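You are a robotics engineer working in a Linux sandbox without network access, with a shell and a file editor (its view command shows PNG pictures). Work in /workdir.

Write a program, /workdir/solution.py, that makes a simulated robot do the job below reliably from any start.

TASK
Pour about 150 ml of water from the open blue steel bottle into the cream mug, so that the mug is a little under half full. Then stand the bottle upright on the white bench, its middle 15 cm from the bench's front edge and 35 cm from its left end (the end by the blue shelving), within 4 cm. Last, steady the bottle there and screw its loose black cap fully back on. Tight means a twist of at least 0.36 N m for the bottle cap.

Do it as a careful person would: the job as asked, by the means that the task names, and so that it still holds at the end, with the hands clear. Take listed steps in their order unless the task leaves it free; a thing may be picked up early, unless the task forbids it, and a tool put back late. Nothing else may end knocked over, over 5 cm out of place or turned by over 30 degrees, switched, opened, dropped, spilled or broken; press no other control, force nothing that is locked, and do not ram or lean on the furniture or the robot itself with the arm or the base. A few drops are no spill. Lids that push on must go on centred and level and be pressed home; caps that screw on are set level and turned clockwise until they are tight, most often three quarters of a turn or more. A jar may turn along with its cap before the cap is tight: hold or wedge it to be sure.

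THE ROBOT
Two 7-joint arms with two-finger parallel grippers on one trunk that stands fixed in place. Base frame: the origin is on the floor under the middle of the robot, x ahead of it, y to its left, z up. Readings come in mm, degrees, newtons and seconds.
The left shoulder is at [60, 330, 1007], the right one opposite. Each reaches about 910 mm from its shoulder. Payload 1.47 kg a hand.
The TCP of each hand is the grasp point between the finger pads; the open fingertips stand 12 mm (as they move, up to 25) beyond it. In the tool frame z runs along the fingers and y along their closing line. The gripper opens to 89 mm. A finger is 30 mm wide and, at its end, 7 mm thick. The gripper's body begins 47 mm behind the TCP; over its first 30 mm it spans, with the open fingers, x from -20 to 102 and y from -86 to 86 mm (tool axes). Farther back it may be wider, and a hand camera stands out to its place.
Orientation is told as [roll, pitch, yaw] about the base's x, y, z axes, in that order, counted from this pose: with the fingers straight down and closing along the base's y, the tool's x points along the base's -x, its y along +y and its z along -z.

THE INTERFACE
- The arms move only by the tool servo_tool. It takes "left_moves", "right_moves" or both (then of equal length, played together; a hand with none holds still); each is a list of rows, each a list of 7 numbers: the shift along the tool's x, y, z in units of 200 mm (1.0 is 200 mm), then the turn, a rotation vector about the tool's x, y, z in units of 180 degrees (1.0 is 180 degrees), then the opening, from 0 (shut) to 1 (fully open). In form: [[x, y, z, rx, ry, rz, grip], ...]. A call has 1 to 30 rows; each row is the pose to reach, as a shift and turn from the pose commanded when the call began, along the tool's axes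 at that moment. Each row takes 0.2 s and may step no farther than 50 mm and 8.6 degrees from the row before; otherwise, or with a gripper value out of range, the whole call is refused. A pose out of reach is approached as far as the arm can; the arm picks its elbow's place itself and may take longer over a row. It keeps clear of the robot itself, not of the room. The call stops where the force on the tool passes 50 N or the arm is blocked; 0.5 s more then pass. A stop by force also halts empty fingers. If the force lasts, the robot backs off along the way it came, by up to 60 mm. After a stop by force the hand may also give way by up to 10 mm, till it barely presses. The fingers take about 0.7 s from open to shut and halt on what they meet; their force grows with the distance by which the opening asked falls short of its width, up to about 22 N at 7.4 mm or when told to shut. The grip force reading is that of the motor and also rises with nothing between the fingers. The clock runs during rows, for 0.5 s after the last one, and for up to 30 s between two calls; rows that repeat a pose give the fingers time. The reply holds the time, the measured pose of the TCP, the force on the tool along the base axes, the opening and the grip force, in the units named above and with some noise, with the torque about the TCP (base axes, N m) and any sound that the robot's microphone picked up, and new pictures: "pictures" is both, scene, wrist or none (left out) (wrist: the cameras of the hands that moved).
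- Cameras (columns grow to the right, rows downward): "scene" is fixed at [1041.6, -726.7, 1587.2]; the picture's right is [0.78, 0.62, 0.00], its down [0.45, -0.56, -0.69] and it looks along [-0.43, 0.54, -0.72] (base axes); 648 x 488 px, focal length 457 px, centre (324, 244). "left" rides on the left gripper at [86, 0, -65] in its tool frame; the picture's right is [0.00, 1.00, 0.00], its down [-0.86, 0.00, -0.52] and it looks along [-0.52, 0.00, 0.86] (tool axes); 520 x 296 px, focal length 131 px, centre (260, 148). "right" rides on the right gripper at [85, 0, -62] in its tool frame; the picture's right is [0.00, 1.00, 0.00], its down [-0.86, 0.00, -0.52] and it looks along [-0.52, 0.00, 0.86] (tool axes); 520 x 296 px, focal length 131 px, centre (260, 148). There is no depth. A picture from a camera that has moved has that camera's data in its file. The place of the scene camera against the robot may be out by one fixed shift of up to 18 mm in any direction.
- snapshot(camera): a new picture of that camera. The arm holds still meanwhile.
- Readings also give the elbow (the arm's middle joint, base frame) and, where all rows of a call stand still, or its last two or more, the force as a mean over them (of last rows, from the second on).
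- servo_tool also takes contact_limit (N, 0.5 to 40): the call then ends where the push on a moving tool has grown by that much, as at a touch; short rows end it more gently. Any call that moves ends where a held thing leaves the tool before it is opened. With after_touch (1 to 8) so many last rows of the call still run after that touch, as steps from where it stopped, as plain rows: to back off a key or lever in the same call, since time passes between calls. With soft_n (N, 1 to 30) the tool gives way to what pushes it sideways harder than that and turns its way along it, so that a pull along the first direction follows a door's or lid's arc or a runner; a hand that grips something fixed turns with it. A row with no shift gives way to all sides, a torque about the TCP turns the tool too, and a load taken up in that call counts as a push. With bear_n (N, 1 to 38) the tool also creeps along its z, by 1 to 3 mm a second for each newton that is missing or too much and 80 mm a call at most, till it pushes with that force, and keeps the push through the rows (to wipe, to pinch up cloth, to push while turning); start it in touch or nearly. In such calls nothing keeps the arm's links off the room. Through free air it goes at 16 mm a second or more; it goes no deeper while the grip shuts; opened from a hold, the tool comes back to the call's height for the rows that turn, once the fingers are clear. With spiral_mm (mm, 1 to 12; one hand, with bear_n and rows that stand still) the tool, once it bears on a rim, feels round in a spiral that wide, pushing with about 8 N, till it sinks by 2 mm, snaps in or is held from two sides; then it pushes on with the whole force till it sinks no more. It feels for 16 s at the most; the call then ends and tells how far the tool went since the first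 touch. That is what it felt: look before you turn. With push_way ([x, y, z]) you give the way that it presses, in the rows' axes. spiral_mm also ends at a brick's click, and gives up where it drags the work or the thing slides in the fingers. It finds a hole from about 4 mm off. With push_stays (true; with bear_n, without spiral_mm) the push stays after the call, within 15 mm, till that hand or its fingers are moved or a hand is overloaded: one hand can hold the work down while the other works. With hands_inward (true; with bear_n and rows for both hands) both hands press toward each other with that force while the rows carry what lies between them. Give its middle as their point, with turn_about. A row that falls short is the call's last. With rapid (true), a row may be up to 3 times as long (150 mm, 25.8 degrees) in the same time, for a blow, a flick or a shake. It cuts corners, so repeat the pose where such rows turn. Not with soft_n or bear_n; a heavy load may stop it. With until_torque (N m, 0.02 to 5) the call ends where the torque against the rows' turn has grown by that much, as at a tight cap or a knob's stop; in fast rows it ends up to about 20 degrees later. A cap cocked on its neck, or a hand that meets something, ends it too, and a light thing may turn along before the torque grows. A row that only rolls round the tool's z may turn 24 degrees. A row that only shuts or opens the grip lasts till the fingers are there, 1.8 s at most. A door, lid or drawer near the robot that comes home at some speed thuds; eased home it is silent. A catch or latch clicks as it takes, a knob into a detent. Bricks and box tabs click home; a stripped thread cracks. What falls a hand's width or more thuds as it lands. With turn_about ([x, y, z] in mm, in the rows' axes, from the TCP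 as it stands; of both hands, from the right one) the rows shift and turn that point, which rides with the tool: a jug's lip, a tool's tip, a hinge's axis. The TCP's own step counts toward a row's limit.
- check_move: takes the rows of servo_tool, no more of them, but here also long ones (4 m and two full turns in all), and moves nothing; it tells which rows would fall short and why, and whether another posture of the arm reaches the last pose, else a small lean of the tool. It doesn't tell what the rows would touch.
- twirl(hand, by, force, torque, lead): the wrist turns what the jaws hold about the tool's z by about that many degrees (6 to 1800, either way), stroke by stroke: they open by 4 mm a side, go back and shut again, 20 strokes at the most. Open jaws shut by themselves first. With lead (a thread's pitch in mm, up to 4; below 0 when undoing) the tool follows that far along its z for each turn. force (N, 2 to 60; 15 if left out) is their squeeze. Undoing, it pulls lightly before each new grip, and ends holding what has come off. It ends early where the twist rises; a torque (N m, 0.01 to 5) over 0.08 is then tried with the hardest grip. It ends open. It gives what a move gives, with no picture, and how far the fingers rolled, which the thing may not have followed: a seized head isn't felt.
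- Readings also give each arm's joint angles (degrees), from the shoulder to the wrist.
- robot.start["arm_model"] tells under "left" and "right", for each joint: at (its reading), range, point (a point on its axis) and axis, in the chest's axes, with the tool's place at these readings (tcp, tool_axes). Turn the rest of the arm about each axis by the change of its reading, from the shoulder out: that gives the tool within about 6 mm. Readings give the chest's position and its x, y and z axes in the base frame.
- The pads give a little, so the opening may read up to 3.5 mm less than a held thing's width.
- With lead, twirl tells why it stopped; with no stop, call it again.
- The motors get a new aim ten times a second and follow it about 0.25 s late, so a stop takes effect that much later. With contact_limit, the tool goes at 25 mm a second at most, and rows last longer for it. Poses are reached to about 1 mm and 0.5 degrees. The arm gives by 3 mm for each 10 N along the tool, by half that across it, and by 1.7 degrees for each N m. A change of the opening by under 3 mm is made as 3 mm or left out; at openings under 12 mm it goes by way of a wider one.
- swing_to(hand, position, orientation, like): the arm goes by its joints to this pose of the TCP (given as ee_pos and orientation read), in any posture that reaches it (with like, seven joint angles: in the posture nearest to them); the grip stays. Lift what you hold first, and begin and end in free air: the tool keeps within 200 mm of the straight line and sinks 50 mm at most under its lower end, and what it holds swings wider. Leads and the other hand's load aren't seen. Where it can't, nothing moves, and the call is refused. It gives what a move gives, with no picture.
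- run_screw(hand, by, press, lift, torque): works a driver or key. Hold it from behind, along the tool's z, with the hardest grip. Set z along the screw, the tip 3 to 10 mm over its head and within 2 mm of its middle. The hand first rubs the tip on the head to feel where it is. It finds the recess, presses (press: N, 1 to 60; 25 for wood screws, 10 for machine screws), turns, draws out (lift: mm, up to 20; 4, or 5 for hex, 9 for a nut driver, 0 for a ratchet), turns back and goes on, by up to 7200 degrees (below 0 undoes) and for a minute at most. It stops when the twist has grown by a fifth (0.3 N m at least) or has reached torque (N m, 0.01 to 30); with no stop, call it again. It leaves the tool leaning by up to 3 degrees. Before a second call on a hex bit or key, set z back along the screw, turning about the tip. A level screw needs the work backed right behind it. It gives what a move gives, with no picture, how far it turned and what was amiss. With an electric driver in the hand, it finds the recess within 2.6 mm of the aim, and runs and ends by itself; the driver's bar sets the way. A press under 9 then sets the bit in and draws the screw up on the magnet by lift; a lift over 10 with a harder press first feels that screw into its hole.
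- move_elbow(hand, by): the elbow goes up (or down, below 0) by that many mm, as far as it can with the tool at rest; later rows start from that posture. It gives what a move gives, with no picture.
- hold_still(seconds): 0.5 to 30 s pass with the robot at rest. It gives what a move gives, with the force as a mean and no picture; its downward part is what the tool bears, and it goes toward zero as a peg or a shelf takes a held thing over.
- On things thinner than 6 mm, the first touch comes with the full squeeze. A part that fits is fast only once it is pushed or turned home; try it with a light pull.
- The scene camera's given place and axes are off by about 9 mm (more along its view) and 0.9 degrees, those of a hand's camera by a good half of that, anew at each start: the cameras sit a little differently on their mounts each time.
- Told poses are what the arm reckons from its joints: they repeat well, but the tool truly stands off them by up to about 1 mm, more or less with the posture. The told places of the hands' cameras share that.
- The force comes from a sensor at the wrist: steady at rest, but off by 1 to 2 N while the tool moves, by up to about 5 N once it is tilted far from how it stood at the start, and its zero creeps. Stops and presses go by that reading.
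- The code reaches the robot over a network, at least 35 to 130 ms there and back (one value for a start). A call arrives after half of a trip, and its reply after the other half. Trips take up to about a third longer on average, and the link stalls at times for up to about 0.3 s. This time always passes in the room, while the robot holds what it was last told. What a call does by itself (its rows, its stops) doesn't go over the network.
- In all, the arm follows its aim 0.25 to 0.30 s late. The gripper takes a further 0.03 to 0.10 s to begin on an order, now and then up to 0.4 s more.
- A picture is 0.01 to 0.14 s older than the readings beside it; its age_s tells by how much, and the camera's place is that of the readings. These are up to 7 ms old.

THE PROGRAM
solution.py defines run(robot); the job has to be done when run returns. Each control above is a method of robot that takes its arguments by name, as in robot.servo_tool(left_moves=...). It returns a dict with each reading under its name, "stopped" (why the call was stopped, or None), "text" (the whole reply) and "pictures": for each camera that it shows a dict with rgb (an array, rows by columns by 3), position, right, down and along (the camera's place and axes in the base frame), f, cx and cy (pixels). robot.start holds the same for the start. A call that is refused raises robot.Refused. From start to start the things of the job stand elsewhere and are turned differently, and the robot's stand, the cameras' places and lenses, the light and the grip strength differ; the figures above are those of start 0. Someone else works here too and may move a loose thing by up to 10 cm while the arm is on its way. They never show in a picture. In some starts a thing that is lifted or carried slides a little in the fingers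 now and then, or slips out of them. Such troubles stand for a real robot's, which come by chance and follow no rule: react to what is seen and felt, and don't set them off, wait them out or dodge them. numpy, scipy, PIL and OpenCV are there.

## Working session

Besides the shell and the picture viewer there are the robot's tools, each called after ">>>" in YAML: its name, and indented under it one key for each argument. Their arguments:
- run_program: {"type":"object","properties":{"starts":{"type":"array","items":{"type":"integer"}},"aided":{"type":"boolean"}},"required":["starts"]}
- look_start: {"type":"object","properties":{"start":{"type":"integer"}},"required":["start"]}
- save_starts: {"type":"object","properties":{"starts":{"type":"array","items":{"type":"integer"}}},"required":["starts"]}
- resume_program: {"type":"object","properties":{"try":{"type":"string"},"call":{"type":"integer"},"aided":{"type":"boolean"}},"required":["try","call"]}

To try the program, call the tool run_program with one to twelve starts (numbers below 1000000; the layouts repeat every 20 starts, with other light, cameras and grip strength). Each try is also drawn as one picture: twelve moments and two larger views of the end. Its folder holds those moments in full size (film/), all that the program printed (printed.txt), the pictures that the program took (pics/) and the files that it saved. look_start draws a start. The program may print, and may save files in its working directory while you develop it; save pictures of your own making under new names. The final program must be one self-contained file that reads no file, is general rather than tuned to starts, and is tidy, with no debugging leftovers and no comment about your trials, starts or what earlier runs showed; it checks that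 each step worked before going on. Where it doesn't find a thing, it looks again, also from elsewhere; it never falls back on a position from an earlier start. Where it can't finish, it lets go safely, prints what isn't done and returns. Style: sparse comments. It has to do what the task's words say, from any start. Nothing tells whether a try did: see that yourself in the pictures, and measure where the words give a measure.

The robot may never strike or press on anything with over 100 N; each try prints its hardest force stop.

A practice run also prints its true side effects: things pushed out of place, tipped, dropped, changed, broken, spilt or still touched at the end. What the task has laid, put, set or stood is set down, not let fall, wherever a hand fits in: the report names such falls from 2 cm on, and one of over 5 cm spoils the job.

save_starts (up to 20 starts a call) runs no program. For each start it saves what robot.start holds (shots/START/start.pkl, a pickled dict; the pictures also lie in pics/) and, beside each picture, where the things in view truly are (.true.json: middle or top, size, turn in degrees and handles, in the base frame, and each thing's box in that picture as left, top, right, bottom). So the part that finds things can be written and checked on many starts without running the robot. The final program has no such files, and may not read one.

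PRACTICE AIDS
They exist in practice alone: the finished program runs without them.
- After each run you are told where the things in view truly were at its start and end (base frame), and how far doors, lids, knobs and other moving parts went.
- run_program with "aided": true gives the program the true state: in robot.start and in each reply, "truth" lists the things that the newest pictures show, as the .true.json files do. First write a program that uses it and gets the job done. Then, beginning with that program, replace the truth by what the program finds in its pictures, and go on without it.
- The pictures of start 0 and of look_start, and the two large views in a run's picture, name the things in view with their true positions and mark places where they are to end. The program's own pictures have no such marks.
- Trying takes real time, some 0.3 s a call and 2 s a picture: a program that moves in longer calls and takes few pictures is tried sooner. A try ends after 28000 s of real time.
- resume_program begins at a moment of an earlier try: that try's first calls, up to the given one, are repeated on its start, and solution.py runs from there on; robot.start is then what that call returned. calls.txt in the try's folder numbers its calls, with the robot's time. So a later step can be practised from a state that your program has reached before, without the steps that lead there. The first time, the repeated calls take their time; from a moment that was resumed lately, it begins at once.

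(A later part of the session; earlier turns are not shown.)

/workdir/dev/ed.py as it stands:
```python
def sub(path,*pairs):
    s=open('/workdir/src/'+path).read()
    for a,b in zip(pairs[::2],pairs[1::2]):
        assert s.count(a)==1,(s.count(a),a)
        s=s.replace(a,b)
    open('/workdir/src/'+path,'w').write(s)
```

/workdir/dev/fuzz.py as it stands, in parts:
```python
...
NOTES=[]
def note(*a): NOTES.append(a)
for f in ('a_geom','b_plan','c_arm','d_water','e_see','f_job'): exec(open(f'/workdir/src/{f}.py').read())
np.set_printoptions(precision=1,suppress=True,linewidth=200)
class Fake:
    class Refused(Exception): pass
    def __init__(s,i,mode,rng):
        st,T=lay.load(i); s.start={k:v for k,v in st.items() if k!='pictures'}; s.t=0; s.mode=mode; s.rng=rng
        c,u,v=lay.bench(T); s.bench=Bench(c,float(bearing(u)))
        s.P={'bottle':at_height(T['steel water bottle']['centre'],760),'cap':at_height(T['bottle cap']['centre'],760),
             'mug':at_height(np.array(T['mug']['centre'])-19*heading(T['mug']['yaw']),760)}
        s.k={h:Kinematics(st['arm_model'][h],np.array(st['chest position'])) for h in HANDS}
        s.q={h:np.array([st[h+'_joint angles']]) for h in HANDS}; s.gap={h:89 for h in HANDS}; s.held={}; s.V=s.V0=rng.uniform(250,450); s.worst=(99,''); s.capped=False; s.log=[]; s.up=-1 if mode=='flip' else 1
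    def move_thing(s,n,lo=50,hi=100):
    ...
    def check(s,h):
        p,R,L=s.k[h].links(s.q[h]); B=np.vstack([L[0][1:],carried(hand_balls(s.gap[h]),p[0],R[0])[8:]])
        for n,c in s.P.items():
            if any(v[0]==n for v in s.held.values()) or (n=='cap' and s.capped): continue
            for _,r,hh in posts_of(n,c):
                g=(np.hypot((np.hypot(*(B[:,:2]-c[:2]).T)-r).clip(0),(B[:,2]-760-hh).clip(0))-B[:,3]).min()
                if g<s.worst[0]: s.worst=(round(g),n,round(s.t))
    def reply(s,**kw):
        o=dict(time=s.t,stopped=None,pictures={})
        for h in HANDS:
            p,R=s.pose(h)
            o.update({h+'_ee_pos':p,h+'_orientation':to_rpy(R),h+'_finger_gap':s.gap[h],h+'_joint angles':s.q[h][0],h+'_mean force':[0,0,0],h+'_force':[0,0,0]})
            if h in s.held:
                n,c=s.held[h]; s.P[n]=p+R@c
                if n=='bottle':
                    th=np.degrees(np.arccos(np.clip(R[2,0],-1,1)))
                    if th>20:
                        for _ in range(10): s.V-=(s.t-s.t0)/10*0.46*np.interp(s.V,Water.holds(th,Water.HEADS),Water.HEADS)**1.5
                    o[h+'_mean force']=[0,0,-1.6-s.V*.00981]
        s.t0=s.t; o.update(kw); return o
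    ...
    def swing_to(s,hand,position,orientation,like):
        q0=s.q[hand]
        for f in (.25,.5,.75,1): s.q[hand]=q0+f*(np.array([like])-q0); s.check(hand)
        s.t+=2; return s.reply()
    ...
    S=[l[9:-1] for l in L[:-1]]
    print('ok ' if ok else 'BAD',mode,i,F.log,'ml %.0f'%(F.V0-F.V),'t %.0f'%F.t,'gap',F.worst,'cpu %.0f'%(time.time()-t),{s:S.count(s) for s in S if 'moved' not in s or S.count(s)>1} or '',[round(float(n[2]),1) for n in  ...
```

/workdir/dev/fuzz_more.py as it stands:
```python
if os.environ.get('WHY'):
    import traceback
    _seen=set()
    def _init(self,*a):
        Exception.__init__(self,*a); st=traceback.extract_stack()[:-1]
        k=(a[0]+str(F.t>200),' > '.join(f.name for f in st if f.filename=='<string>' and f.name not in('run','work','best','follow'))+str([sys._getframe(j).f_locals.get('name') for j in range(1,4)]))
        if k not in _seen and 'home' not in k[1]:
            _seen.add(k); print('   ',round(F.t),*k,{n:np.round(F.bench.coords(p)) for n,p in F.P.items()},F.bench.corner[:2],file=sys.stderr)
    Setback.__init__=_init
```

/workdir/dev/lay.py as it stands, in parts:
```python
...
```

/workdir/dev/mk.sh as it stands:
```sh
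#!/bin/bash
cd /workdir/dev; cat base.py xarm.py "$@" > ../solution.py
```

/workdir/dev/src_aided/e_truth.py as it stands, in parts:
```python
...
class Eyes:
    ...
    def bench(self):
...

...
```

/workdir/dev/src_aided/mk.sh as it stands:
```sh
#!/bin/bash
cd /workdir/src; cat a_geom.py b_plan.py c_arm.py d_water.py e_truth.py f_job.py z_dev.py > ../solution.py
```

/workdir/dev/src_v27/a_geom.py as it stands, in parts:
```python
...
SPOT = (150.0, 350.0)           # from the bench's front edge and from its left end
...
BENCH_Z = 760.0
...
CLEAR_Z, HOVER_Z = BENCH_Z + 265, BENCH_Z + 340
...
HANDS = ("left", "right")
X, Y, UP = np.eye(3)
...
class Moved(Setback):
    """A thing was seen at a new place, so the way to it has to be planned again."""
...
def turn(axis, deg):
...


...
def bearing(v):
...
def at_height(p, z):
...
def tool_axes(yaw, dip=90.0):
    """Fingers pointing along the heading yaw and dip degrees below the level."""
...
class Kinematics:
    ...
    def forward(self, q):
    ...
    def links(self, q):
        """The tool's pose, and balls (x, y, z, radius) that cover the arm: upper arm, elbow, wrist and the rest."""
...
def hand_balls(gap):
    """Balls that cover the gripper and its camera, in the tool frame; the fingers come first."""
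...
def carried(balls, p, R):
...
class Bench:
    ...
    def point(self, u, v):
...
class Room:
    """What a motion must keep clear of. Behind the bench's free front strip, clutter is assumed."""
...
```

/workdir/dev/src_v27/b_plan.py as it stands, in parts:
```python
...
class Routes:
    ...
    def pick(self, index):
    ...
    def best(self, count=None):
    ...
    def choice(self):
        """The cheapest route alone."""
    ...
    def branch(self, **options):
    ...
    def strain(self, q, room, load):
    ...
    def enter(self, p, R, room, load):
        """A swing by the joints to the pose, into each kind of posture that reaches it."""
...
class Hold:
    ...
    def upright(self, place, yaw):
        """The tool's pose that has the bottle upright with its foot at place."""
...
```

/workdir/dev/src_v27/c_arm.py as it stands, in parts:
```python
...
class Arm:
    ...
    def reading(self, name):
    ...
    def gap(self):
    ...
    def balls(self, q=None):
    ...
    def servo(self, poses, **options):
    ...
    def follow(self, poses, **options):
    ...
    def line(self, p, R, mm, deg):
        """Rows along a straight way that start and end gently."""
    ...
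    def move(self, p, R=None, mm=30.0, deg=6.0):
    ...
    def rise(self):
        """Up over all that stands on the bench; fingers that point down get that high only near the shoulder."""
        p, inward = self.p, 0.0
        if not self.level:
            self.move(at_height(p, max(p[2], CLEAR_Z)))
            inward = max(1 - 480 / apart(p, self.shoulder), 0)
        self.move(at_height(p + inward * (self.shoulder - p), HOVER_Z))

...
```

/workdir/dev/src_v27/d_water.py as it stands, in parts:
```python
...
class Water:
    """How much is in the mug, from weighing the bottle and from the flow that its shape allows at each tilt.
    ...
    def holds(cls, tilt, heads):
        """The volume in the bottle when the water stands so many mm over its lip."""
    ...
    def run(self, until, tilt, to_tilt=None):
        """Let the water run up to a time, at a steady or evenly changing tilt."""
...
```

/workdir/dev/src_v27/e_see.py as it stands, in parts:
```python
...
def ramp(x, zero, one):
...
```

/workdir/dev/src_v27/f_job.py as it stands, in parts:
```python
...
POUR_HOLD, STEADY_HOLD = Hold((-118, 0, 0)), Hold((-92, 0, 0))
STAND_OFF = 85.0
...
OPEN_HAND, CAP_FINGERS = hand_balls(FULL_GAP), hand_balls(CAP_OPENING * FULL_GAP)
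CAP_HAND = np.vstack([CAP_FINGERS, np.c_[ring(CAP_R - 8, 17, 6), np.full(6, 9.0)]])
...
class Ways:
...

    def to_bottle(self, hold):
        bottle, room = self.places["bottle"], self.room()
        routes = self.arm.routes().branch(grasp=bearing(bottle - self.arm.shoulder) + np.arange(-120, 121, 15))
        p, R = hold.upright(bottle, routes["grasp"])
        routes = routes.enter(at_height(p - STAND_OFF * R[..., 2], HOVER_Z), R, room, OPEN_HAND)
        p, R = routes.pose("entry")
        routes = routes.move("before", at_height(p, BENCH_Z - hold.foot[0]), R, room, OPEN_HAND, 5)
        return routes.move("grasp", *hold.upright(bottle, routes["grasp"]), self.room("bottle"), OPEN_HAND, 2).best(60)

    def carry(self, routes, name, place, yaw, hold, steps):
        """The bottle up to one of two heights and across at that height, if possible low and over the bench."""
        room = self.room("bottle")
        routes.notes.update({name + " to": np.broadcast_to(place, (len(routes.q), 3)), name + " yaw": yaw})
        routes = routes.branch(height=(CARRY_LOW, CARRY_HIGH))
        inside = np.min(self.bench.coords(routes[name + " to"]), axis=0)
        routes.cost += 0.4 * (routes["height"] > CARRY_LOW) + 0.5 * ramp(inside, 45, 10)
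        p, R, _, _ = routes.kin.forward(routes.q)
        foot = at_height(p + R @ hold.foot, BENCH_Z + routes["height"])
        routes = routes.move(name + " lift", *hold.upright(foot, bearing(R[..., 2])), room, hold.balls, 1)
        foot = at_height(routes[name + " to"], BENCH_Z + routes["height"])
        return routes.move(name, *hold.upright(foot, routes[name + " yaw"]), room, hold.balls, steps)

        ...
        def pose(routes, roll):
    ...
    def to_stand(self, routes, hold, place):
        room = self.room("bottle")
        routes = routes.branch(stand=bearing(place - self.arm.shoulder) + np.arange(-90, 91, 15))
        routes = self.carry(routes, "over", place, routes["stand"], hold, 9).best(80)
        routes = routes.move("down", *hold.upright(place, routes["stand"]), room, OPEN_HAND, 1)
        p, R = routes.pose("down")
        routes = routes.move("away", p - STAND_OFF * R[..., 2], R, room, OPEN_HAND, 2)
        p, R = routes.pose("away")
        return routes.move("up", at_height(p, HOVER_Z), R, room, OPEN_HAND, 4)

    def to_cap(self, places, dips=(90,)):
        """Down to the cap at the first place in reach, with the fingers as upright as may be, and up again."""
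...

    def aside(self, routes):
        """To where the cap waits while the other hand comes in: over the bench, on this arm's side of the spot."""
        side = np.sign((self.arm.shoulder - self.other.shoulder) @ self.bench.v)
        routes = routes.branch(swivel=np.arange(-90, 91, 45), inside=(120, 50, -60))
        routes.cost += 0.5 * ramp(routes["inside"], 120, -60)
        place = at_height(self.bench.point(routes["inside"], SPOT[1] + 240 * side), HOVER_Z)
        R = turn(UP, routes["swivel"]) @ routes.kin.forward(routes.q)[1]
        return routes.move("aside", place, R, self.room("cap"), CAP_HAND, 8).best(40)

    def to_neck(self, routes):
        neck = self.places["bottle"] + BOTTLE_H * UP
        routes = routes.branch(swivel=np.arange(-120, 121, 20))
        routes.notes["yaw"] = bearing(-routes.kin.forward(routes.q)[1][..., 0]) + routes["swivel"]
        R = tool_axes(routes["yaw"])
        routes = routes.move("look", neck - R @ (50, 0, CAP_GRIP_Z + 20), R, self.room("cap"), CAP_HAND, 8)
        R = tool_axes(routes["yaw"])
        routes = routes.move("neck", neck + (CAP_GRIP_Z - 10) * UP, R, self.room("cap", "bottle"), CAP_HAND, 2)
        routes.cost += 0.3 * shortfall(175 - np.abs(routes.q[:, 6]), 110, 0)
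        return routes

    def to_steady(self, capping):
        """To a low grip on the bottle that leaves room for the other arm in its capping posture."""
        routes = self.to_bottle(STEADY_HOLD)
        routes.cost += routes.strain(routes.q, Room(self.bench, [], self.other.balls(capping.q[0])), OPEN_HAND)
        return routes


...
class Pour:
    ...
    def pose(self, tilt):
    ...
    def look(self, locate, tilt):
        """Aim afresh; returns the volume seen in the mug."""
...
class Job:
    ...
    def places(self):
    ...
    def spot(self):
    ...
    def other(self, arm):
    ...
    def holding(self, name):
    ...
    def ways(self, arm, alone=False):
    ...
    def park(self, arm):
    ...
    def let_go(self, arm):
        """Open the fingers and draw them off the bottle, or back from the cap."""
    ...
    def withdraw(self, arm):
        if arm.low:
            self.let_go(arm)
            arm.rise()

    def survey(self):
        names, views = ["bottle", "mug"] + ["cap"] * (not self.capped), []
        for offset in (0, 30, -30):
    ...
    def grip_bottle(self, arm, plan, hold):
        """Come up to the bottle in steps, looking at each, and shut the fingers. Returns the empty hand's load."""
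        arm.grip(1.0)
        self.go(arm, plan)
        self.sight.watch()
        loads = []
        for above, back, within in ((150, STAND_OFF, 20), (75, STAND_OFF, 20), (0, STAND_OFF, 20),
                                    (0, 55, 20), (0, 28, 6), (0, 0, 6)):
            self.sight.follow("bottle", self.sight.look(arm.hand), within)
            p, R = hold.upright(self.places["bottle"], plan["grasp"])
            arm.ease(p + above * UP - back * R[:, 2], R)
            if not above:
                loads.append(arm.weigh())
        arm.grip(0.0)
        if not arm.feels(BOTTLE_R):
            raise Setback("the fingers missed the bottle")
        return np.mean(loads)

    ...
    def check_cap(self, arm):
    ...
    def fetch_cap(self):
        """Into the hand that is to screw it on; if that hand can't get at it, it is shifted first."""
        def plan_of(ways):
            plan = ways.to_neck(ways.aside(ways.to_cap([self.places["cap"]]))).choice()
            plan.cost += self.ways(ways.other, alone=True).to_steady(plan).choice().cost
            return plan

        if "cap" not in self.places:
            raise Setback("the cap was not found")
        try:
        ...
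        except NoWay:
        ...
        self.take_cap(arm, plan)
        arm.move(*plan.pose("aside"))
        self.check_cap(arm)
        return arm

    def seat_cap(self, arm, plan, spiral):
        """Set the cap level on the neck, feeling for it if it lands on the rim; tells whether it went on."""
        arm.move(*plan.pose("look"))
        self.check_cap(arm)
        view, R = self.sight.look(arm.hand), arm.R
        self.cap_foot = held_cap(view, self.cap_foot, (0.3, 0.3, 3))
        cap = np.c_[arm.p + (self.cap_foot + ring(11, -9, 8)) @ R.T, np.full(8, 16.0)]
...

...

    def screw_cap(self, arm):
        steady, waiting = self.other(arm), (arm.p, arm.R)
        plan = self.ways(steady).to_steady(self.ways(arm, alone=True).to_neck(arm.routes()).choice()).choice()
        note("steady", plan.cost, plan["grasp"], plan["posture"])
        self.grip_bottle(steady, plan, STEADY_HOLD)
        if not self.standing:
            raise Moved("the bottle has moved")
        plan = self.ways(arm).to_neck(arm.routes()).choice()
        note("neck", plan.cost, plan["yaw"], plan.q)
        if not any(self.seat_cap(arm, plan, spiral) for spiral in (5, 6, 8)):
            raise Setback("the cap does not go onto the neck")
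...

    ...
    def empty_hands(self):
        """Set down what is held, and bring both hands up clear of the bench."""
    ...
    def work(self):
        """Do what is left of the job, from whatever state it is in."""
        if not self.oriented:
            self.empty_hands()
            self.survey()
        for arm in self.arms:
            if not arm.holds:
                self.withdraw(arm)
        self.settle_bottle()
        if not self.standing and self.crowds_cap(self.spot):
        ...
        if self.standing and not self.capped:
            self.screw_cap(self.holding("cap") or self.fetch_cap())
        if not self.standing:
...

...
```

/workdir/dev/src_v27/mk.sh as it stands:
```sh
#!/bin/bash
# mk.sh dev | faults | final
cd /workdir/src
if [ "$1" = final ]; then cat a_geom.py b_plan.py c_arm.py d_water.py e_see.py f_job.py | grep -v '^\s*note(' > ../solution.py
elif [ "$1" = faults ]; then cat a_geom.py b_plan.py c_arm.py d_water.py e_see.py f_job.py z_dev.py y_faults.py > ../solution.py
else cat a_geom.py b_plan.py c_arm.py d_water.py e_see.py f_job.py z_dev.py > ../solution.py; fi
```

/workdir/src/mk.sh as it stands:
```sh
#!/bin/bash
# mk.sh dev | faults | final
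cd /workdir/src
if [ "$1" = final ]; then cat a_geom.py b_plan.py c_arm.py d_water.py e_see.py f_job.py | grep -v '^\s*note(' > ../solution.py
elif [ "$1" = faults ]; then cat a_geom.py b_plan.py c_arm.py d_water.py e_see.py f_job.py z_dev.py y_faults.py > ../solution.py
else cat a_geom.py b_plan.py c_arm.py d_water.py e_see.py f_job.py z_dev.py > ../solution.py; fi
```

```bash
cd /workdir; PYTHONPATH=/workdir/dev python3 - <<'EOF'
from ed import sub
sub('c_arm.py',
'''            self.move(at_height(p, max(p[2], CLEAR_Z)))
''','''            self.servo(self.line(at_height(p, max(p[2], CLEAR_Z)), self.R, 30, 6))
''')
sub('f_job.py',
'''    def to_bottle(self, hold):
        bottle, room = self.places["bottle"], self.room()
        routes = self.arm.routes().branch(grasp=bearing(bottle - self.arm.shoulder) + np.arange(-120, 121, 15))
        p, R = hold.upright(bottle, routes["grasp"])
        routes = routes.enter(at_height(p - STAND_OFF * R[..., 2], HOVER_Z), R, room, OPEN_HAND)
        p, R = routes.pose("entry")
        routes = routes.move("before", at_height(p, BENCH_Z - hold.foot[0]), R, room, OPEN_HAND, 5)
        return routes.move("grasp", *hold.upright(bottle, routes["grasp"]), self.room("bottle"), OPEN_HAND, 2).best(60)
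''','''    def to_bottle(self, hold, backs=(STAND_OFF,), tops=(HOVER_Z,)):
        """Down from one of the heights, at one of the distances from the bottle, and in along the fingers."""
        bottle, room = self.places["bottle"], self.room()
        grasps = bearing(bottle - self.arm.shoulder) + np.arange(-120, 121, 15)
        routes = self.arm.routes().branch(grasp=grasps, back=backs, top=tops)
        routes.cost += (routes["back"] - STAND_OFF) / 1000
        p, R = hold.upright(bottle, routes["grasp"])
        routes = routes.enter(at_height(p - routes["back"][:, None] * R[..., 2], routes["top"]), R, room, OPEN_HAND)
        p, R = routes.pose("entry")
        routes = routes.move("before", at_height(p, BENCH_Z - hold.foot[0]), R, room, OPEN_HAND, 5)
        return routes.move("grasp", *hold.upright(bottle, routes["grasp"]), self.room("bottle"), OPEN_HAND, 5).best(60)

    def off_bottle(self, routes):
        room, (p, R, _, _) = self.room("bottle"), routes.kin.forward(routes.q)
        routes = routes.move("away", p - STAND_OFF * R[..., 2], R, room, OPEN_HAND, 2)
        p, R = routes.pose("away")
        return routes.move("up", at_height(p, HOVER_Z), R, room, OPEN_HAND, 4)
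''',
'''        room = self.room("bottle")
        routes = routes.branch(stand=bearing(place - self.arm.shoulder) + np.arange(-90, 91, 15))
        routes = self.carry(routes, "over", place, routes["stand"], hold, 9).best(80)
        routes = routes.move("down", *hold.upright(place, routes["stand"]), room, OPEN_HAND, 1)
        p, R = routes.pose("down")
        routes = routes.move("away", p - STAND_OFF * R[..., 2], R, room, OPEN_HAND, 2)
        p, R = routes.pose("away")
        return routes.move("up", at_height(p, HOVER_Z), R, room, OPEN_HAND, 4)
''','''        routes = routes.branch(stand=bearing(place - self.arm.shoulder) + np.arange(-90, 91, 15))
        routes = self.carry(routes, "over", place, routes["stand"], hold, 9).best(80)
        routes = routes.move("down", *hold.upright(place, routes["stand"]), self.room("bottle"), OPEN_HAND, 1)
        return self.off_bottle(routes)
''',
'''    def aside(self, routes):
        """To where the cap waits while the other hand comes in: over the bench, on this arm's side of the spot."""
        side = np.sign((self.arm.shoulder - self.other.shoulder) @ self.bench.v)
        routes = routes.branch(swivel=np.arange(-90, 91, 45), inside=(120, 50, -60))
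        routes.cost += 0.5 * ramp(routes["inside"], 120, -60)
        place = at_height(self.bench.point(routes["inside"], SPOT[1] + 240 * side), HOVER_Z)
        R = turn(UP, routes["swivel"]) @ routes.kin.forward(routes.q)[1]
        return routes.move("aside", place, R, self.room("cap"), CAP_HAND, 8).best(40)

''','',
'''        R = tool_axes(routes["yaw"])
        routes = routes.move("neck",''','''        routes.notes["waiting"], R = routes.q, tool_axes(routes["yaw"])
        routes = routes.move("neck",''',
'''    def to_steady(self, capping):
        """To a low grip on the bottle that leaves room for the other arm in its capping posture."""
        routes = self.to_bottle(STEADY_HOLD)
        routes.cost += routes.strain(routes.q, Room(self.bench, [], self.other.balls(capping.q[0])), OPEN_HAND)
        return routes
''','''    def to_steady(self, *postures):
        """To a low grip on the bottle, under the other arm in these postures, and off again once that has gone."""
        crowded = copy.copy(self)
        crowded.balls = np.vstack([self.other.balls(q) for q in postures])
        tops = (HOVER_Z, BENCH_Z + 210, BENCH_Z + 120)
        return self.off_bottle(crowded.to_bottle(STEADY_HOLD, (STAND_OFF, 170, 240), tops))
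''',
'''        loads = []
        for above, back, within in ((150, STAND_OFF, 20), (75, STAND_OFF, 20), (0, STAND_OFF, 20),
                                    (0, 55, 20), (0, 28, 6), (0, 0, 6)):
            self.sight.follow("bottle", self.sight.look(arm.hand), within)
''','''        steps = [(above, plan["back"]) for above in (150, 75, 0) if BENCH_Z - hold.foot[0] + above < plan["top"]]
        loads = []
        for above, back in steps + [(0, back) for back in (STAND_OFF, 55, 28, 0) if back < plan["back"]]:
            self.sight.follow("bottle", self.sight.look(arm.hand), 20 if back > 30 else 6)
''',
'''        """Into the hand that is to screw it on; if that hand can't get at it, it is shifted first."""
        def plan_of(ways):
            plan = ways.to_neck(ways.aside(ways.to_cap([self.places["cap"]]))).choice()
            plan.cost += self.ways(ways.other, alone=True).to_steady(plan).choice().cost
            return plan
''','''        """To beside the neck; if the hand that is to screw it on can't get at it, it is shifted first."""
        def plan_of(ways):
            plan = ways.to_neck(ways.to_cap([self.places["cap"]])).choice()
            plan.cost += self.ways(ways.other, alone=True).to_steady(plan["waiting"], plan.q[0]).choice().cost
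            return plan
''',
'''        arm.move(*plan.pose("aside"))
        self.check_cap(arm)
        return arm
''','''        arm.move(*plan.pose("look"), mm=20, deg=5)
        self.check_cap(arm)
        return arm, plan
''',
'''    def screw_cap(self, arm):
        steady, waiting = self.other(arm), (arm.p, arm.R)
        plan = self.ways(steady).to_steady(self.ways(arm, alone=True).to_neck(arm.routes()).choice()).choice()
        note("steady", plan.cost, plan["grasp"], plan["posture"])
        self.grip_bottle(steady, plan, STEADY_HOLD)
        if not self.standing:
            raise Moved("the bottle has moved")
        plan = self.ways(arm).to_neck(arm.routes()).choice()
        note("neck", plan.cost, plan["yaw"], plan.q)
''','''    def screw_cap(self):
        arm, plan = self.fetch_cap()
        steady = self.other(arm)
        way_in = self.ways(steady, alone=True).to_steady(arm.reading("joint angles"), plan.q[0]).choice()
        note("steady", way_in.cost, way_in["grasp"], way_in["back"], way_in["top"], way_in["posture"], plan["yaw"], arm.reading("joint angles") - plan["waiting"])
        self.grip_bottle(steady, way_in, STEADY_HOLD)
        if not self.standing:
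            raise Moved("the bottle has moved")
''',
'''        arm.move(*plan.pose("look"))
        arm.move(*waiting)
        self.let_go(steady)
''','''        arm.rise()
        self.park(arm)
        self.let_go(steady)
''',
'''        if not self.oriented:
            self.empty_hands()
            self.survey()
        for arm in self.arms:
            if not arm.holds:
                self.withdraw(arm)
''','''        if not (self.oriented and self.holding("bottle")):
            self.empty_hands()
        if not self.oriented:
            self.survey()
''',
'''self.screw_cap(self.holding("cap") or self.fetch_cap())''','''self.screw_cap()''',
)
EOF
python3 - <<'EOF'
s=open('/workdir/dev/fuzz.py').read()
s=s.replace("s.V-=(s.t-s.t0)/10*0.46*np.interp(s.V,Water.holds(th,Water.HEADS),Water.HEADS)**1.5","s.V-=(s.t-s.t0)/10*4*np.interp(s.V,Water.holds(th,Water.HEADS),Water.HEADS)").replace("-1.6-s.V","-1.53-s.V")
s=s.replace("if n[0] in('take','cap')] ,flush","if n[0] in('take','cap')],[(round(float(n[1]),1),round(float(n[2])),float(n[3]),float(n[4])-760,round(float(n[6]))) for n in NOTES if n[0]=='steady'] ,flush")
open('/workdir/dev/fuzz.py','w').write(s)
EOF
cd dev; (OMP_NUM_THREADS=1 python3 fuzz.py none 0 10 > /tmp/fa.txt 2>&1 & OMP_NUM_THREADS=1 python3 fuzz.py none 10 20 > /tmp/fb.txt 2>&1; wait); cat /tmp/fa.txt /tmp/fb.txt
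```

```text
ok  none 0 [] ml 147 t 244 gap (8, 'bottle', 221) cpu 7  [0.5, 1.8] [(1.4, 12, 170.0, 210.0, 200)]
ok  none 1 [] ml 156 t 250 gap (8, 'bottle', 226) cpu 7  [0.5, 0.7] [(0.5, 84, 170.0, 340.0, -160)]
ok  none 2 [] ml 155 t 249 gap (8, 'bottle', 226) cpu 7  [0.5, 1.0] [(0.6, 14, 240.0, 340.0, 200)]
ok  none 3 [] ml 154 t 243 gap (8, 'bottle', 220) cpu 7  [0.5, 1.3] [(0.9, 12, 240.0, 210.0, 200)]
ok  none 4 [] ml 147 t 252 gap (8, 'bottle', 228) cpu 6  [1.0, 1.3] [(0.8, 7, 240.0, 340.0, -160)]
ok  none 5 [] ml 147 t 246 gap (8, 'bottle', 222) cpu 6  [1.1, 1.1] [(0.7, 10, 240.0, 210.0, 200)]
ok  none 6 [] ml 156 t 253 gap (8, 'bottle', 230) cpu 6  [0.9, 1.3] [(1.0, 9, 240.0, 340.0, 200)]
ok  none 7 [] ml 146 t 241 gap (8, 'bottle', 218) cpu 7  [0.5, 1.4] [(0.9, 12, 240.0, 210.0, -100)]
ok  none 8 [] ml 155 t 246 gap (8, 'bottle', 224) cpu 7  [0.5, 1.0] [(0.6, 14, 240.0, 340.0, 200)]
ok  none 9 [] ml 147 t 257 gap (8, 'bottle', 232) cpu 6  [1.0, 1.0] [(0.8, 87, 170.0, 340.0, -100)]
ok  none 10 [] ml 147 t 236 gap (8, 'bottle', 213) cpu 8  [0.4, 1.1] [(0.7, 15, 240.0, 210.0, -100)]
ok  none 11 [] ml 155 t 249 gap (8, 'bottle', 226) cpu 7  [0.5, 1.6] [(0.8, 72, 240.0, 340.0, 200)]
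ok  none 12 [] ml 155 t 245 gap (8, 'bottle', 221) cpu 7  [0.5, 1.3] [(0.9, 12, 240.0, 210.0, -100)]
ok  none 13 [] ml 147 t 250 gap (8, 'bottle', 227) cpu 7  [1.7, 1.0] [(0.6, 12, 170.0, 340.0, 140)]
ok  none 14 [] ml 147 t 244 gap (8, 'bottle', 220) cpu 7  [0.6, 1.3] [(0.9, 12, 240.0, 340.0, -100)]
ok  none 15 [] ml 147 t 242 gap (8, 'bottle', 219) cpu 7  [0.5, 1.2] [(0.6, 74, 170.0, 340.0, 200)]
ok  none 16 [] ml 146 t 247 gap (8, 'bottle', 222) cpu 6  [0.9, 1.0] [(0.6, -95, 170.0, 340.0, 160)]
ok  none 17 [] ml 147 t 246 gap (8, 'bottle', 223) cpu 7  [0.9, 1.0] [(0.6, 14, 240.0, 340.0, 200)]
ok  none 18 [] ml 146 t 238 gap (8, 'bottle', 214) cpu 7  [0.4, 1.1] [(0.6, 7, 240.0, 210.0, 200)]
ok  none 19 [] ml 147 t 247 gap (8, 'bottle', 224) cpu 7  [0.4, 1.1] [(0.7, 12, 240.0, 340.0, 200)]
```

```bash
cd /workdir/dev; python3 - <<'EOF'
s=open('/workdir/dev/fuzz.py').read()
s=s.replace("""        for n,c in s.P.items():
            if any""","""        o=HANDS[h=='left']; po,Ro,Lo=s.k[o].links(s.q[o]); O=np.vstack([Lo[0],carried(hand_balls(s.gap[o]),po[0],Ro[0])]); A=np.vstack([L[0],carried(hand_balls(s.gap[h]),p[0],R[0])])
        G=np.linalg.norm(A[:,None,:3]-O[:,:3],axis=2)-A[:,3:]-O[:,3]
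        if G.min()<s.arms[0]: s.arms=(round(G.min()),h,*map(int,np.unravel_index(G.argmin(),G.shape)),round(s.t))
        for n,c in s.P.items():
            if any""")
s=s.replace("s.worst=(99,'');","s.worst=(99,''); s.arms=(999,);").replace("'gap',F.worst,","'gap',F.worst,F.arms,").replace("f'/workdir/src/{f}.py'","os.environ.get('SRC','/workdir/src')+f'/{f}.py'")
s=s.replace("for f in (.25,.5,.75,1)","for f in np.arange(1,9)/8")
s=s.replace("if n[0]=='steady'] ,","if n[0]=='steady' and len(n)>6] ,")
open('/workdir/dev/fuzz.py','w').write(s)
EOF
(OMP_NUM_THREADS=1 python3 fuzz.py none 0 20 > /tmp/fa.txt 2>&1 & SRC=/workdir/dev/src_v27 OMP_NUM_THREADS=1 python3 fuzz.py none 0 8 > /tmp/fb.txt 2>&1; wait); cut -d' ' -f4,10- /tmp/fa.txt /tmp/fb.txt
```

```text
0 gap (8, 'bottle', 221) (37, 'right', 11, 18, 204) cpu 7  [0.5, 1.8] [(1.4, 12, 170.0, 210.0, 200)]
1 gap (8, 'bottle', 226) (25, 'left', 12, 22, 235) cpu 7  [0.5, 0.7] [(0.5, 84, 170.0, 340.0, -160)]
2 gap (8, 'bottle', 226) (43, 'right', 22, 13, 225) cpu 7  [0.5, 1.0] [(0.6, 14, 240.0, 340.0, 200)]
3 gap (8, 'bottle', 220) (42, 'left', 13, 22, 229) cpu 7  [0.5, 1.3] [(0.9, 12, 240.0, 210.0, 200)]
4 gap (8, 'bottle', 228) (40, 'left', 13, 22, 237) cpu 6  [1.0, 1.3] [(0.8, 7, 240.0, 340.0, -160)]
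5 gap (8, 'bottle', 222) (41, 'left', 13, 22, 229) cpu 6  [1.1, 1.1] [(0.7, 10, 240.0, 210.0, 200)]
6 gap (8, 'bottle', 230) (41, 'left', 13, 22, 239) cpu 6  [0.9, 1.3] [(1.0, 9, 240.0, 340.0, 200)]
7 gap (8, 'bottle', 218) (25, 'left', 13, 22, 227) cpu 6  [0.5, 1.4] [(0.9, 12, 240.0, 210.0, -100)]
8 gap (8, 'bottle', 224) (43, 'right', 22, 13, 223) cpu 7  [0.5, 1.0] [(0.6, 14, 240.0, 340.0, 200)]
9 gap (8, 'bottle', 232) (40, 'right', 11, 25, 210) cpu 6  [1.0, 1.0] [(0.8, 87, 170.0, 340.0, -100)]
10 gap (8, 'bottle', 213) (25, 'left', 13, 22, 222) cpu 7  [0.4, 1.1] [(0.7, 15, 240.0, 210.0, -100)]
11 gap (8, 'bottle', 226) (27, 'left', 12, 22, 235) cpu 7  [0.5, 1.6] [(0.8, 72, 240.0, 340.0, 200)]
12 gap (8, 'bottle', 221) (25, 'left', 13, 22, 230) cpu 7  [0.5, 1.3] [(0.9, 12, 240.0, 210.0, -100)]
13 gap (8, 'bottle', 227) (27, 'left', 12, 22, 236) cpu 6  [1.7, 1.0] [(0.6, 12, 170.0, 340.0, 140)]
14 gap (8, 'bottle', 220) (25, 'left', 13, 22, 229) cpu 7  [0.6, 1.3] [(0.9, 12, 240.0, 340.0, -100)]
15 gap (8, 'bottle', 219) (26, 'left', 12, 22, 226) cpu 7  [0.5, 1.2] [(0.6, 74, 170.0, 340.0, 200)]
16 gap (8, 'bottle', 222) (24, 'right', 13, 22, 229) cpu 6  [0.9, 1.0] [(0.6, -95, 170.0, 340.0, 160)]
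17 gap (8, 'bottle', 223) (43, 'right', 22, 13, 223) cpu 7  [0.9, 1.0] [(0.6, 14, 240.0, 340.0, 200)]
18 gap (8, 'bottle', 214) (40, 'left', 13, 22, 223) cpu 8  [0.4, 1.1] [(0.6, 7, 240.0, 210.0, 200)]
19 gap (8, 'bottle', 224) (42, 'left', 13, 22, 233) cpu 8  [0.4, 1.1] [(0.7, 12, 240.0, 340.0, 200)]
0 gap (8, 'bottle', 222) (25, 'left', 13, 22, 233) cpu 7  [0.5, 0.9] []
1 gap (8, 'bottle', 226) (28, 'left', 13, 22, 235) cpu 6  [0.5, 0.6] []
2 gap (8, 'bottle', 219) (25, 'left', 13, 22, 229) cpu 6  [0.5, 0.7] []
3 gap (8, 'bottle', 219) (25, 'left', 13, 22, 230) cpu 6  [0.5, 0.7] []
4 gap (8, 'bottle', 222) (32, 'left', 13, 22, 231) cpu 5  [1.0, 1.2] []
5 gap (8, 'bottle', 223) (39, 'left', 13, 22, 234) cpu 5  [1.1, 0.9] []
6 gap (8, 'bottle', 223) (28, 'left', 13, 22, 232) cpu 6  [0.9, 0.9] []
7 gap (8, 'bottle', 218) (28, 'left', 13, 22, 229) cpu 6  [0.5, 1.2] []
```

```bash
cd /workdir/dev; cat > g1.py <<'EOF'
exec(open('fuzz.py').read().split("if __name__")[0])
def screw(job):
    arm=job.arms[0] if F.bench.yaw>-20 else job.arms[1]
    for a in job.arms: job.park(a)
    w=job.ways(arm,alone=True); routes=w.to_neck(w.to_cap([job.places['cap']])).best()
    seen=set(); out=[]
    for i in range(len(routes.q)):
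        y=round(routes['yaw'][i])%360
        if y in seen: continue
        seen.add(y); plan=routes.pick([i]).choice()
        try:
            r=job.ways(w.other,alone=True).to_steady(plan['waiting'],plan.q[0]).best(); s=r.choice()
            out.append('%d: %.2f+%.2f (%d,%d,%d) n%d'%(y,plan.cost,s.cost,s['grasp'],s['back'],s['top']-760,len(r.q)))
        except NoWay: out.append('%d: %.2f none'%(y,plan.cost))
        if len(out)>6: break
    print(' | '.join(out),file=sys.stderr); job.capped=True
Job.screw_cap=screw
init=Job.__init__
def i2(s,r): init(s,r); s.filled=True
Job.__init__=i2
for i in map(int,sys.argv[1:]):
    F=Fake(i,'none',np.random.default_rng(i)); print(i,F.bench.corner,end=' ',file=sys.stderr)
    with contextlib.redirect_stdout(io.StringIO()): run(F)
EOF
OMP_NUM_THREADS=1 python3 g1.py 0 1 2 3 4 5 6 7 9 11 13 16
```

```text
0 [500. 550. 760.] 260: 0.16+0.88 (11,240,340) n60 | 240: 0.17+0.81 (11,240,340) n60 | 220: 0.19+0.78 (11,240,340) n50 | 200: 0.19+1.40 (11,170,210) n34 | 280: 0.19+1.03 (11,240,340) n47 | 180: 0.19+1.40 (11,170,210) n45 | 160: 0.21+1.43 (11,240,210) n34
1 [500. 500. 760.] 200: 0.13+0.66 (9,240,210) n60 | 180: 0.13+0.64 (9,240,210) n60 | 220: 0.14+0.67 (9,240,210) n60 | 160: 0.15+0.62 (84,170,340) n60 | 240: 0.16+0.93 (9,240,210) n60 | 140: 0.17+0.62 (84,170,340) n60 | 260: 0.19+1.47 (9,240,210) n60
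2 [450. 550. 760.] 200: 0.16+0.60 (14,240,340) n51 | 180: 0.17+0.55 (14,240,340) n60 | 220: 0.18+0.56 (14,240,340) n42 | 240: 0.18+0.55 (14,240,340) n56 | 260: 0.18+0.55 (14,240,340) n57 | 160: 0.19+0.55 (14,240,340) n57 | 140: 0.21+0.55 (14,240,340) n60
3 [500. 550. 760.] 200: 0.16+0.63 (11,240,340) n55 | 180: 0.17+0.55 (11,240,340) n60 | 220: 0.18+0.57 (11,240,340) n53 | 160: 0.19+0.55 (11,240,340) n60 | 240: 0.21+0.55 (11,240,340) n60 | 140: 0.21+0.55 (11,240,340) n60 | 120: 0.24+0.49 (11,170,340) n60
4 [550. 500. 760.] 200: 0.32+0.56 (6,240,340) n60 | 220: 0.33+0.54 (6,240,340) n60 | 180: 0.33+0.54 (6,240,340) n60 | 140: 0.35+0.54 (6,240,340) n60 | 160: 0.35+0.54 (6,240,340) n60 | 120: 0.36+0.51 (6,170,340) n60 | 100: 0.37+0.50 (6,170,340) n60
5 [550. 550. 760.] 240: 0.19+0.55 (9,240,340) n60 | 220: 0.20+0.55 (9,240,340) n60 | 200: 0.22+0.56 (9,240,340) n60 | 180: 0.22+0.55 (9,240,340) n60 | 160: 0.24+0.55 (9,240,340) n60 | 140: 0.26+0.55 (9,240,340) n60 | 120: 0.30+0.48 (9,170,340) n60
6 [500. 500. 760.] 200: 0.18+0.98 (9,240,340) n60 | 240: 0.18+0.76 (9,240,340) n60 | 180: 0.18+0.93 (9,240,340) n60 | 260: 0.18+1.25 (9,240,340) n60 | 220: 0.20+1.22 (9,240,340) n60 | 160: 0.20+1.43 (9,240,340) n60 | 280: 0.22+1.66 (9,170,210) n58
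7 [550. 600. 760.] 220: 0.20+0.83 (12,240,210) n60 | 200: 0.21+0.83 (12,240,210) n60 | 240: 0.22+0.83 (12,240,210) n60 | 180: 0.23+0.83 (12,240,210) n60 | 260: 0.25+0.83 (12,240,210) n56 | 160: 0.25+0.82 (12,240,340) n60 | 140: 0.27+0.78 (12,240,340) n60
9 [500. 550. 760.] 260: 0.18+0.74 (86,170,340) n60 | 240: 0.18+0.61 (86,170,340) n60 | 200: 0.18+0.59 (86,170,340) n60 | 180: 0.18+0.57 (86,170,340) n60 | 220: 0.19+0.60 (86,170,340) n60 | 160: 0.20+0.57 (86,170,340) n60 | 280: 0.21+0.80 (86,170,340) n60
11 [500. 550. 760.] 260: 0.17+0.63 (11,240,210) n60 | 240: 0.17+0.63 (11,240,210) n60 | 200: 0.18+1.28 (71,240,340) n52 | 180: 0.19+1.28 (71,240,340) n60 | 220: 0.19+0.63 (11,240,210) n60 | 280: 0.20+0.87 (11,240,210) n60 | 160: 0.21+1.28 (71,240,340) n58
13 [450. 500. 760.] 200: 0.20+0.72 (11,240,340) n42 | 180: 0.20+0.57 (11,240,340) n55 | 240: 0.22+0.57 (11,240,340) n46 | 220: 0.22+0.60 (11,240,340) n35 | 160: 0.23+0.57 (11,240,340) n58 | 260: 0.23+0.57 (11,240,340) n56 | 140: 0.25+0.57 (11,240,340) n58
16 [707.6  70.5 760. ] 200: 0.13+0.51 (-95,170,340) n60 | 220: 0.13+0.51 (-95,170,340) n60 | 240: 0.13+0.51 (-95,170,340) n60 | 260: 0.14+0.51 (-95,170,340) n60 | 180: 0.14+0.51 (-95,170,340) n60 | 160: 0.16+0.51 (-95,170,340) n60 | 140: 0.18+0.51 (-95,170,340) n60
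```

```bash
cd /workdir/dev; (OMP_NUM_THREADS=1 python3 fuzz.py late,cap,flip 0 14 > /tmp/fa.txt 2>&1 & OMP_NUM_THREADS=1 python3 fuzz.py drop,mug 0 20 > /tmp/fb.txt 2>&1; wait); cat /tmp/fa.txt /tmp/fb.txt | grep -c '^ok'; cat /tmp/fa.txt /tmp/fb.txt | grep -v '^ok' | cut -c1-260;  cat /tmp/fa.txt /tmp/fb.txt | grep '^ok' | grep '{' | cut -c1-200; cat /tmp/fa.txt /tmp/fb.txt | grep -oP "\) \(\K-?\d+" | sort -n | head -5 | tr '\n' ' '
```

```text
81
Traceback (most recent call last):
  File "/workdir/dev/fuzz.py", line 106, in <module>
    with contextlib.redirect_stdout(out): run(F)
                                          ~~~^^^
  File "<string>", line 683, in run
  File "<string>", line 669, in work
  File "<string>", line 620, in screw_cap
  File "<string>", line 574, in fetch_cap
  File "<string>", line 511, in take_cap
  File "<string>", line 545, in put_cap_down
  File "<string>", line 85, in move
  File "<string>", line 69, in follow
  File "<string>", line 65, in servo
  File "<string>", line 12, in call
  File "/workdir/dev/fuzz.py", line 52, in servo_tool
    assert np.linalg.norm(d[:,:3],axis=1).max()<=0.25 and len(rows)<=30
           ^^^^^^^^^^^^^^^^^^^^^^^^^^^^^^^^^^^^^^^^^^^^^^^^^^^^^^^^^^^^
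AssertionError
BAD flip 6 [] ml 156 t 222 gap (15, 'mug', 82) (11, 'left', 11, 12, 208) cpu 6  [0.9, 1.3] []
ok  flip 0 [] ml 147 t 316 gap (8, 'bottle', 293) (11, 'left', 11, 12, 207) cpu 10 {'the cap lay upside down': 1} [0.5, 1.8, 0.7] [(0.6, 12, 240.0, 340.0, -160)]
ok  flip 1 [] ml 156 t 318 gap (8, 'bottle', 293) (11, 'left', 11, 12, 213) cpu 10 {'the cap lay upside down': 1} [0.5, 0.7, 0.8] [(0.5, 84, 170.0, 340.0, 180)]
ok  flip 2 [] ml 155 t 318 gap (8, 'bottle', 295) (11, 'left', 13, 10, 213) cpu 10 {'the cap lay upside down': 1} [0.5, 1.0, 0.7] [(0.6, 14, 240.0, 340.0, 180)]
ok  flip 3 [] ml 154 t 357 gap (8, 'bottle', 334) (11, 'left', 11, 11, 209) cpu 14 {'the cap lay upside down': 1} [0.5, 1.3, 0.2, 0.7] [(0.6, 12, 240.0, 340.0, -160)]
ok  flip 4 [] ml 147 t 322 gap (8, 'bottle', 298) (11, 'left', 11, 12, 208) cpu 10 {'the cap lay upside down': 1} [1.0, 1.3, 1.1] [(0.8, 7, 170.0, 340.0, 120)]
ok  flip 5 [] ml 147 t 354 gap (8, 'bottle', 330) (11, 'left', 10, 13, 211) cpu 13 {'the cap lay upside down': 1} [1.1, 1.1, 0.2, 0.6] [(0.5, 10, 170.0, 340.0, 120)]
ok  flip 7 [] ml 146 t 360 gap (8, 'bottle', 336) (11, 'left', 13, 13, 206) cpu 14 {'the cap lay upside down': 1} [0.5, 1.4, 0.2, 1.0] [(0.7, 12, 240.0, 340.0, 200)]
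ok  flip 8 [] ml 155 t 318 gap (8, 'bottle', 296) (11, 'left', 11, 11, 210) cpu 11 {'the cap lay upside down': 1} [0.5, 1.0, 0.8] [(0.6, 14, 240.0, 340.0, 200)]
ok  flip 9 [] ml 147 t 325 gap (8, 'bottle', 302) (11, 'left', 13, 13, 215) cpu 10 {'the cap lay upside down': 1} [1.0, 1.0, 0.7] [(0.6, 12, 240.0, 340.0, 200)]
ok  flip 10 [] ml 147 t 312 gap (8, 'bottle', 289) (11, 'left', 13, 13, 205) cpu 11 {'the cap lay upside down': 1} [0.4, 1.1, 0.7] [(0.6, 15, 240.0, 340.0, -120)]
ok  flip 11 [] ml 155 t 320 gap (8, 'bottle', 297) (11, 'left', 11, 12, 210) cpu 11 {'the cap lay upside down': 1} [0.5, 1.6, 0.7] [(0.6, 12, 240.0, 340.0, -160)]
ok  flip 12 [] ml 155 t 320 gap (8, 'bottle', 297) (11, 'left', 12, 11, 211) cpu 11 {'the cap lay upside down': 1} [0.5, 1.3, 0.7] [(0.5, 12, 240.0, 340.0, -120)]
ok  flip 13 [] ml 147 t 324 gap (8, 'bottle', 297) (11, 'left', 10, 13, 213) cpu 10 {'the cap lay upside down': 1} [1.7, 1.0, 1.0] [(0.5, 12, 170.0, 340.0, 120)]
ok  drop 0 [('cap', [122.0, 436.0]), -1] ml 147 t 459 gap (8, 'bottle', 436) (11, 'left', 13, 10, 315) cpu 16 {'the left arm was stopped: left the tool': 1, 'the cap lay upside down': 1} [0.5, 1.8, 0.
ok  drop 1 [('cap', [110.0, 525.0]), -1] ml 156 t 383 gap (8, 'bottle', 358) (11, 'left', 11, 12, 276) cpu 13 {'the left arm was stopped: left the tool': 1, 'the cap lay upside down': 1} [0.5, 0.7, 1.
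ok  drop 2 [('cap', [93.0, 505.0]), -1] ml 155 t 377 gap (8, 'bottle', 354) (11, 'left', 13, 13, 271) cpu 12 {'the left arm was stopped: left the tool': 1, 'the cap lay upside down': 1} [0.5, 1.0, 0.8
ok  drop 3 [('cap', [85.0, 495.0]), 1] ml 154 t 305 gap (8, 'bottle', 281) (28, 'left', 13, 22, 290) cpu 10 {'the left arm was stopped: left the tool': 1} [0.5, 1.3, 0.7] [(0.6, 12, 240.0, 210.0, -120
ok  drop 4 [('cap', [171.0, 465.0]), 1] ml 147 t 357 gap (8, 'bottle', 334) (32, 'left', 13, 22, 340) cpu 12 {'the left arm was stopped: left the tool': 1} [1.0, 1.3, 2.1, 0.9] [(0.7, 7, 240.0, 340.0,
ok  drop 5 [('cap', [124.0, 431.0]), -1] ml 147 t 465 gap (8, 'bottle', 441) (11, 'left', 13, 13, 320) cpu 15 {'the left arm was stopped: left the tool': 1, 'the cap lay upside down': 1} [1.1, 1.1, 0.
ok  drop 6 [('cap', [23.0, 400.0]), 1] ml 156 t 322 gap (8, 'bottle', 299) (33, 'left', 13, 22, 308) cpu 9 {'the left arm was stopped: left the tool': 1} [0.9, 1.3, 1.4] [(0.8, 9, 240.0, 340.0, -140)]
ok  drop 7 [('cap', [99.0, 627.0]), 1] ml 146 t 312 gap (8, 'bottle', 288) (34, 'left', 13, 22, 295) cpu 9 {'the left arm was stopped: left the tool': 1} [0.5, 1.4, 1.2] [(0.8, 12, 240.0, 210.0, -140)
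ok  drop 8 [('cap', [178.0, 565.0]), -1] ml 155 t 377 gap (8, 'bottle', 354) (11, 'left', 11, 12, 269) cpu 14 {'the left arm was stopped: left the tool': 1, 'the cap lay upside down': 1} [0.5, 1.0, 0.
ok  drop 9 [('cap', [24.0, 485.0]), 1] ml 147 t 319 gap (8, 'bottle', 296) (34, 'left', 12, 22, 302) cpu 9 {'the left arm was stopped: left the tool': 1} [1.0, 1.0, 0.7] [(0.6, 87, 170.0, 340.0, -120)
ok  drop 10 [('cap', [90.0, 487.0]), 1] ml 147 t 301 gap (8, 'bottle', 278) (28, 'left', 13, 22, 285) cpu 9 {'the left arm was stopped: left the tool': 1} [0.4, 1.1, 0.7] [(0.6, 15, 240.0, 210.0, -120
ok  drop 11 [('cap', [73.0, 445.0]), -1] ml 155 t 382 gap (8, 'bottle', 359) (11, 'left', 11, 12, 277) cpu 13 {'the left arm was stopped: left the tool': 1, 'the cap lay upside down': 1} [0.5, 1.6, 0.
ok  drop 12 [('cap', [140.0, 274.0]), -1] ml 155 t 459 gap (8, 'bottle', 433) (11, 'left', 13, 13, 317) cpu 17 {'the left arm was stopped: left the tool': 1, 'the cap lay upside down': 1} [0.5, 1.3, 0
ok  drop 13 [('cap', [134.0, 609.0]), 1] ml 147 t 312 gap (8, 'bottle', 288) (29, 'left', 13, 22, 297) cpu 10 {'the left arm was stopped: left the tool': 1} [1.7, 1.0, 0.9] [(0.6, -3, 240.0, 210.0, -1
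ok  drop 14 [('cap', [62.0, 460.0]), 1] ml 147 t 306 gap (8, 'bottle', 283) (28, 'left', 13, 22, 292) cpu 10 {'the left arm was stopped: left the tool': 1} [0.6, 1.3, 0.9] [(0.6, 12, 240.0, 210.0, -12
ok  drop 15 [('cap', [62.0, 454.0]), 1] ml 147 t 310 gap (8, 'bottle', 287) (32, 'left', 12, 22, 296) cpu 11 {'the left arm was stopped: left the tool': 1} [0.5, 1.2, 0.8] [(0.6, 74, 170.0, 340.0, -14
ok  drop 16 [('cap', [68.0, 520.0]), -1] ml 146 t 366 gap (8, 'bottle', 344) (11, 'right', 11, 12, 266) cpu 12 {'the right arm was stopped: left the tool': 1, 'the cap lay upside down': 1} [0.9, 1.0, 
ok  drop 17 [('cap', [40.0, 461.0]), 1] ml 147 t 302 gap (8, 'bottle', 280) (28, 'left', 13, 22, 286) cpu 10 {'the left arm was stopped: left the tool': 1} [0.9, 1.0, 0.8] [(0.6, 14, 240.0, 210.0, -12
ok  drop 18 [('cap', [42.0, 309.0]), -1] ml 146 t 414 gap (8, 'bottle', 390) (11, 'left', 13, 13, 306) cpu 15 {'the left arm was stopped: left the tool': 1, 'the cap lay upside down': 1} [0.4, 1.1, 0.
ok  drop 19 [('cap', [42.0, 267.0]), 1] ml 147 t 309 gap (8, 'bottle', 285) (34, 'left', 13, 22, 294) cpu 10 {'the left arm was stopped: left the tool': 1} [0.4, 1.1, 0.8] [(0.7, 12, 240.0, 340.0, -14
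11 11 11 11 11 
```

```bash
cd /workdir/dev; python3 - <<'EOF'
s=open('/workdir/dev/fuzz.py').read()
s=s.replace("        assert np.linalg.norm(d[:,:3],axis=1).max()<=0.25 and len(rows)<=30\n","        if np.linalg.norm(d[:,:3],axis=1).max()>0.25: raise s.Refused('step')\n")
open('/workdir/dev/fuzz.py','w').write(s)
EOF
OMP_NUM_THREADS=1 python3 fuzz.py flip 6 7 | cut -c1-400; cd ..; src/mk.sh dev
```

```text
ok  flip 6 [] ml 156 t 381 gap (8, 'bottle', 357) (11, 'left', 11, 12, 208) cpu 11 {'servo_tool was refused: step': 1} [0.9, 1.3, 1.0] [(0.9, 9, 240.0, 340.0, -120)]
```

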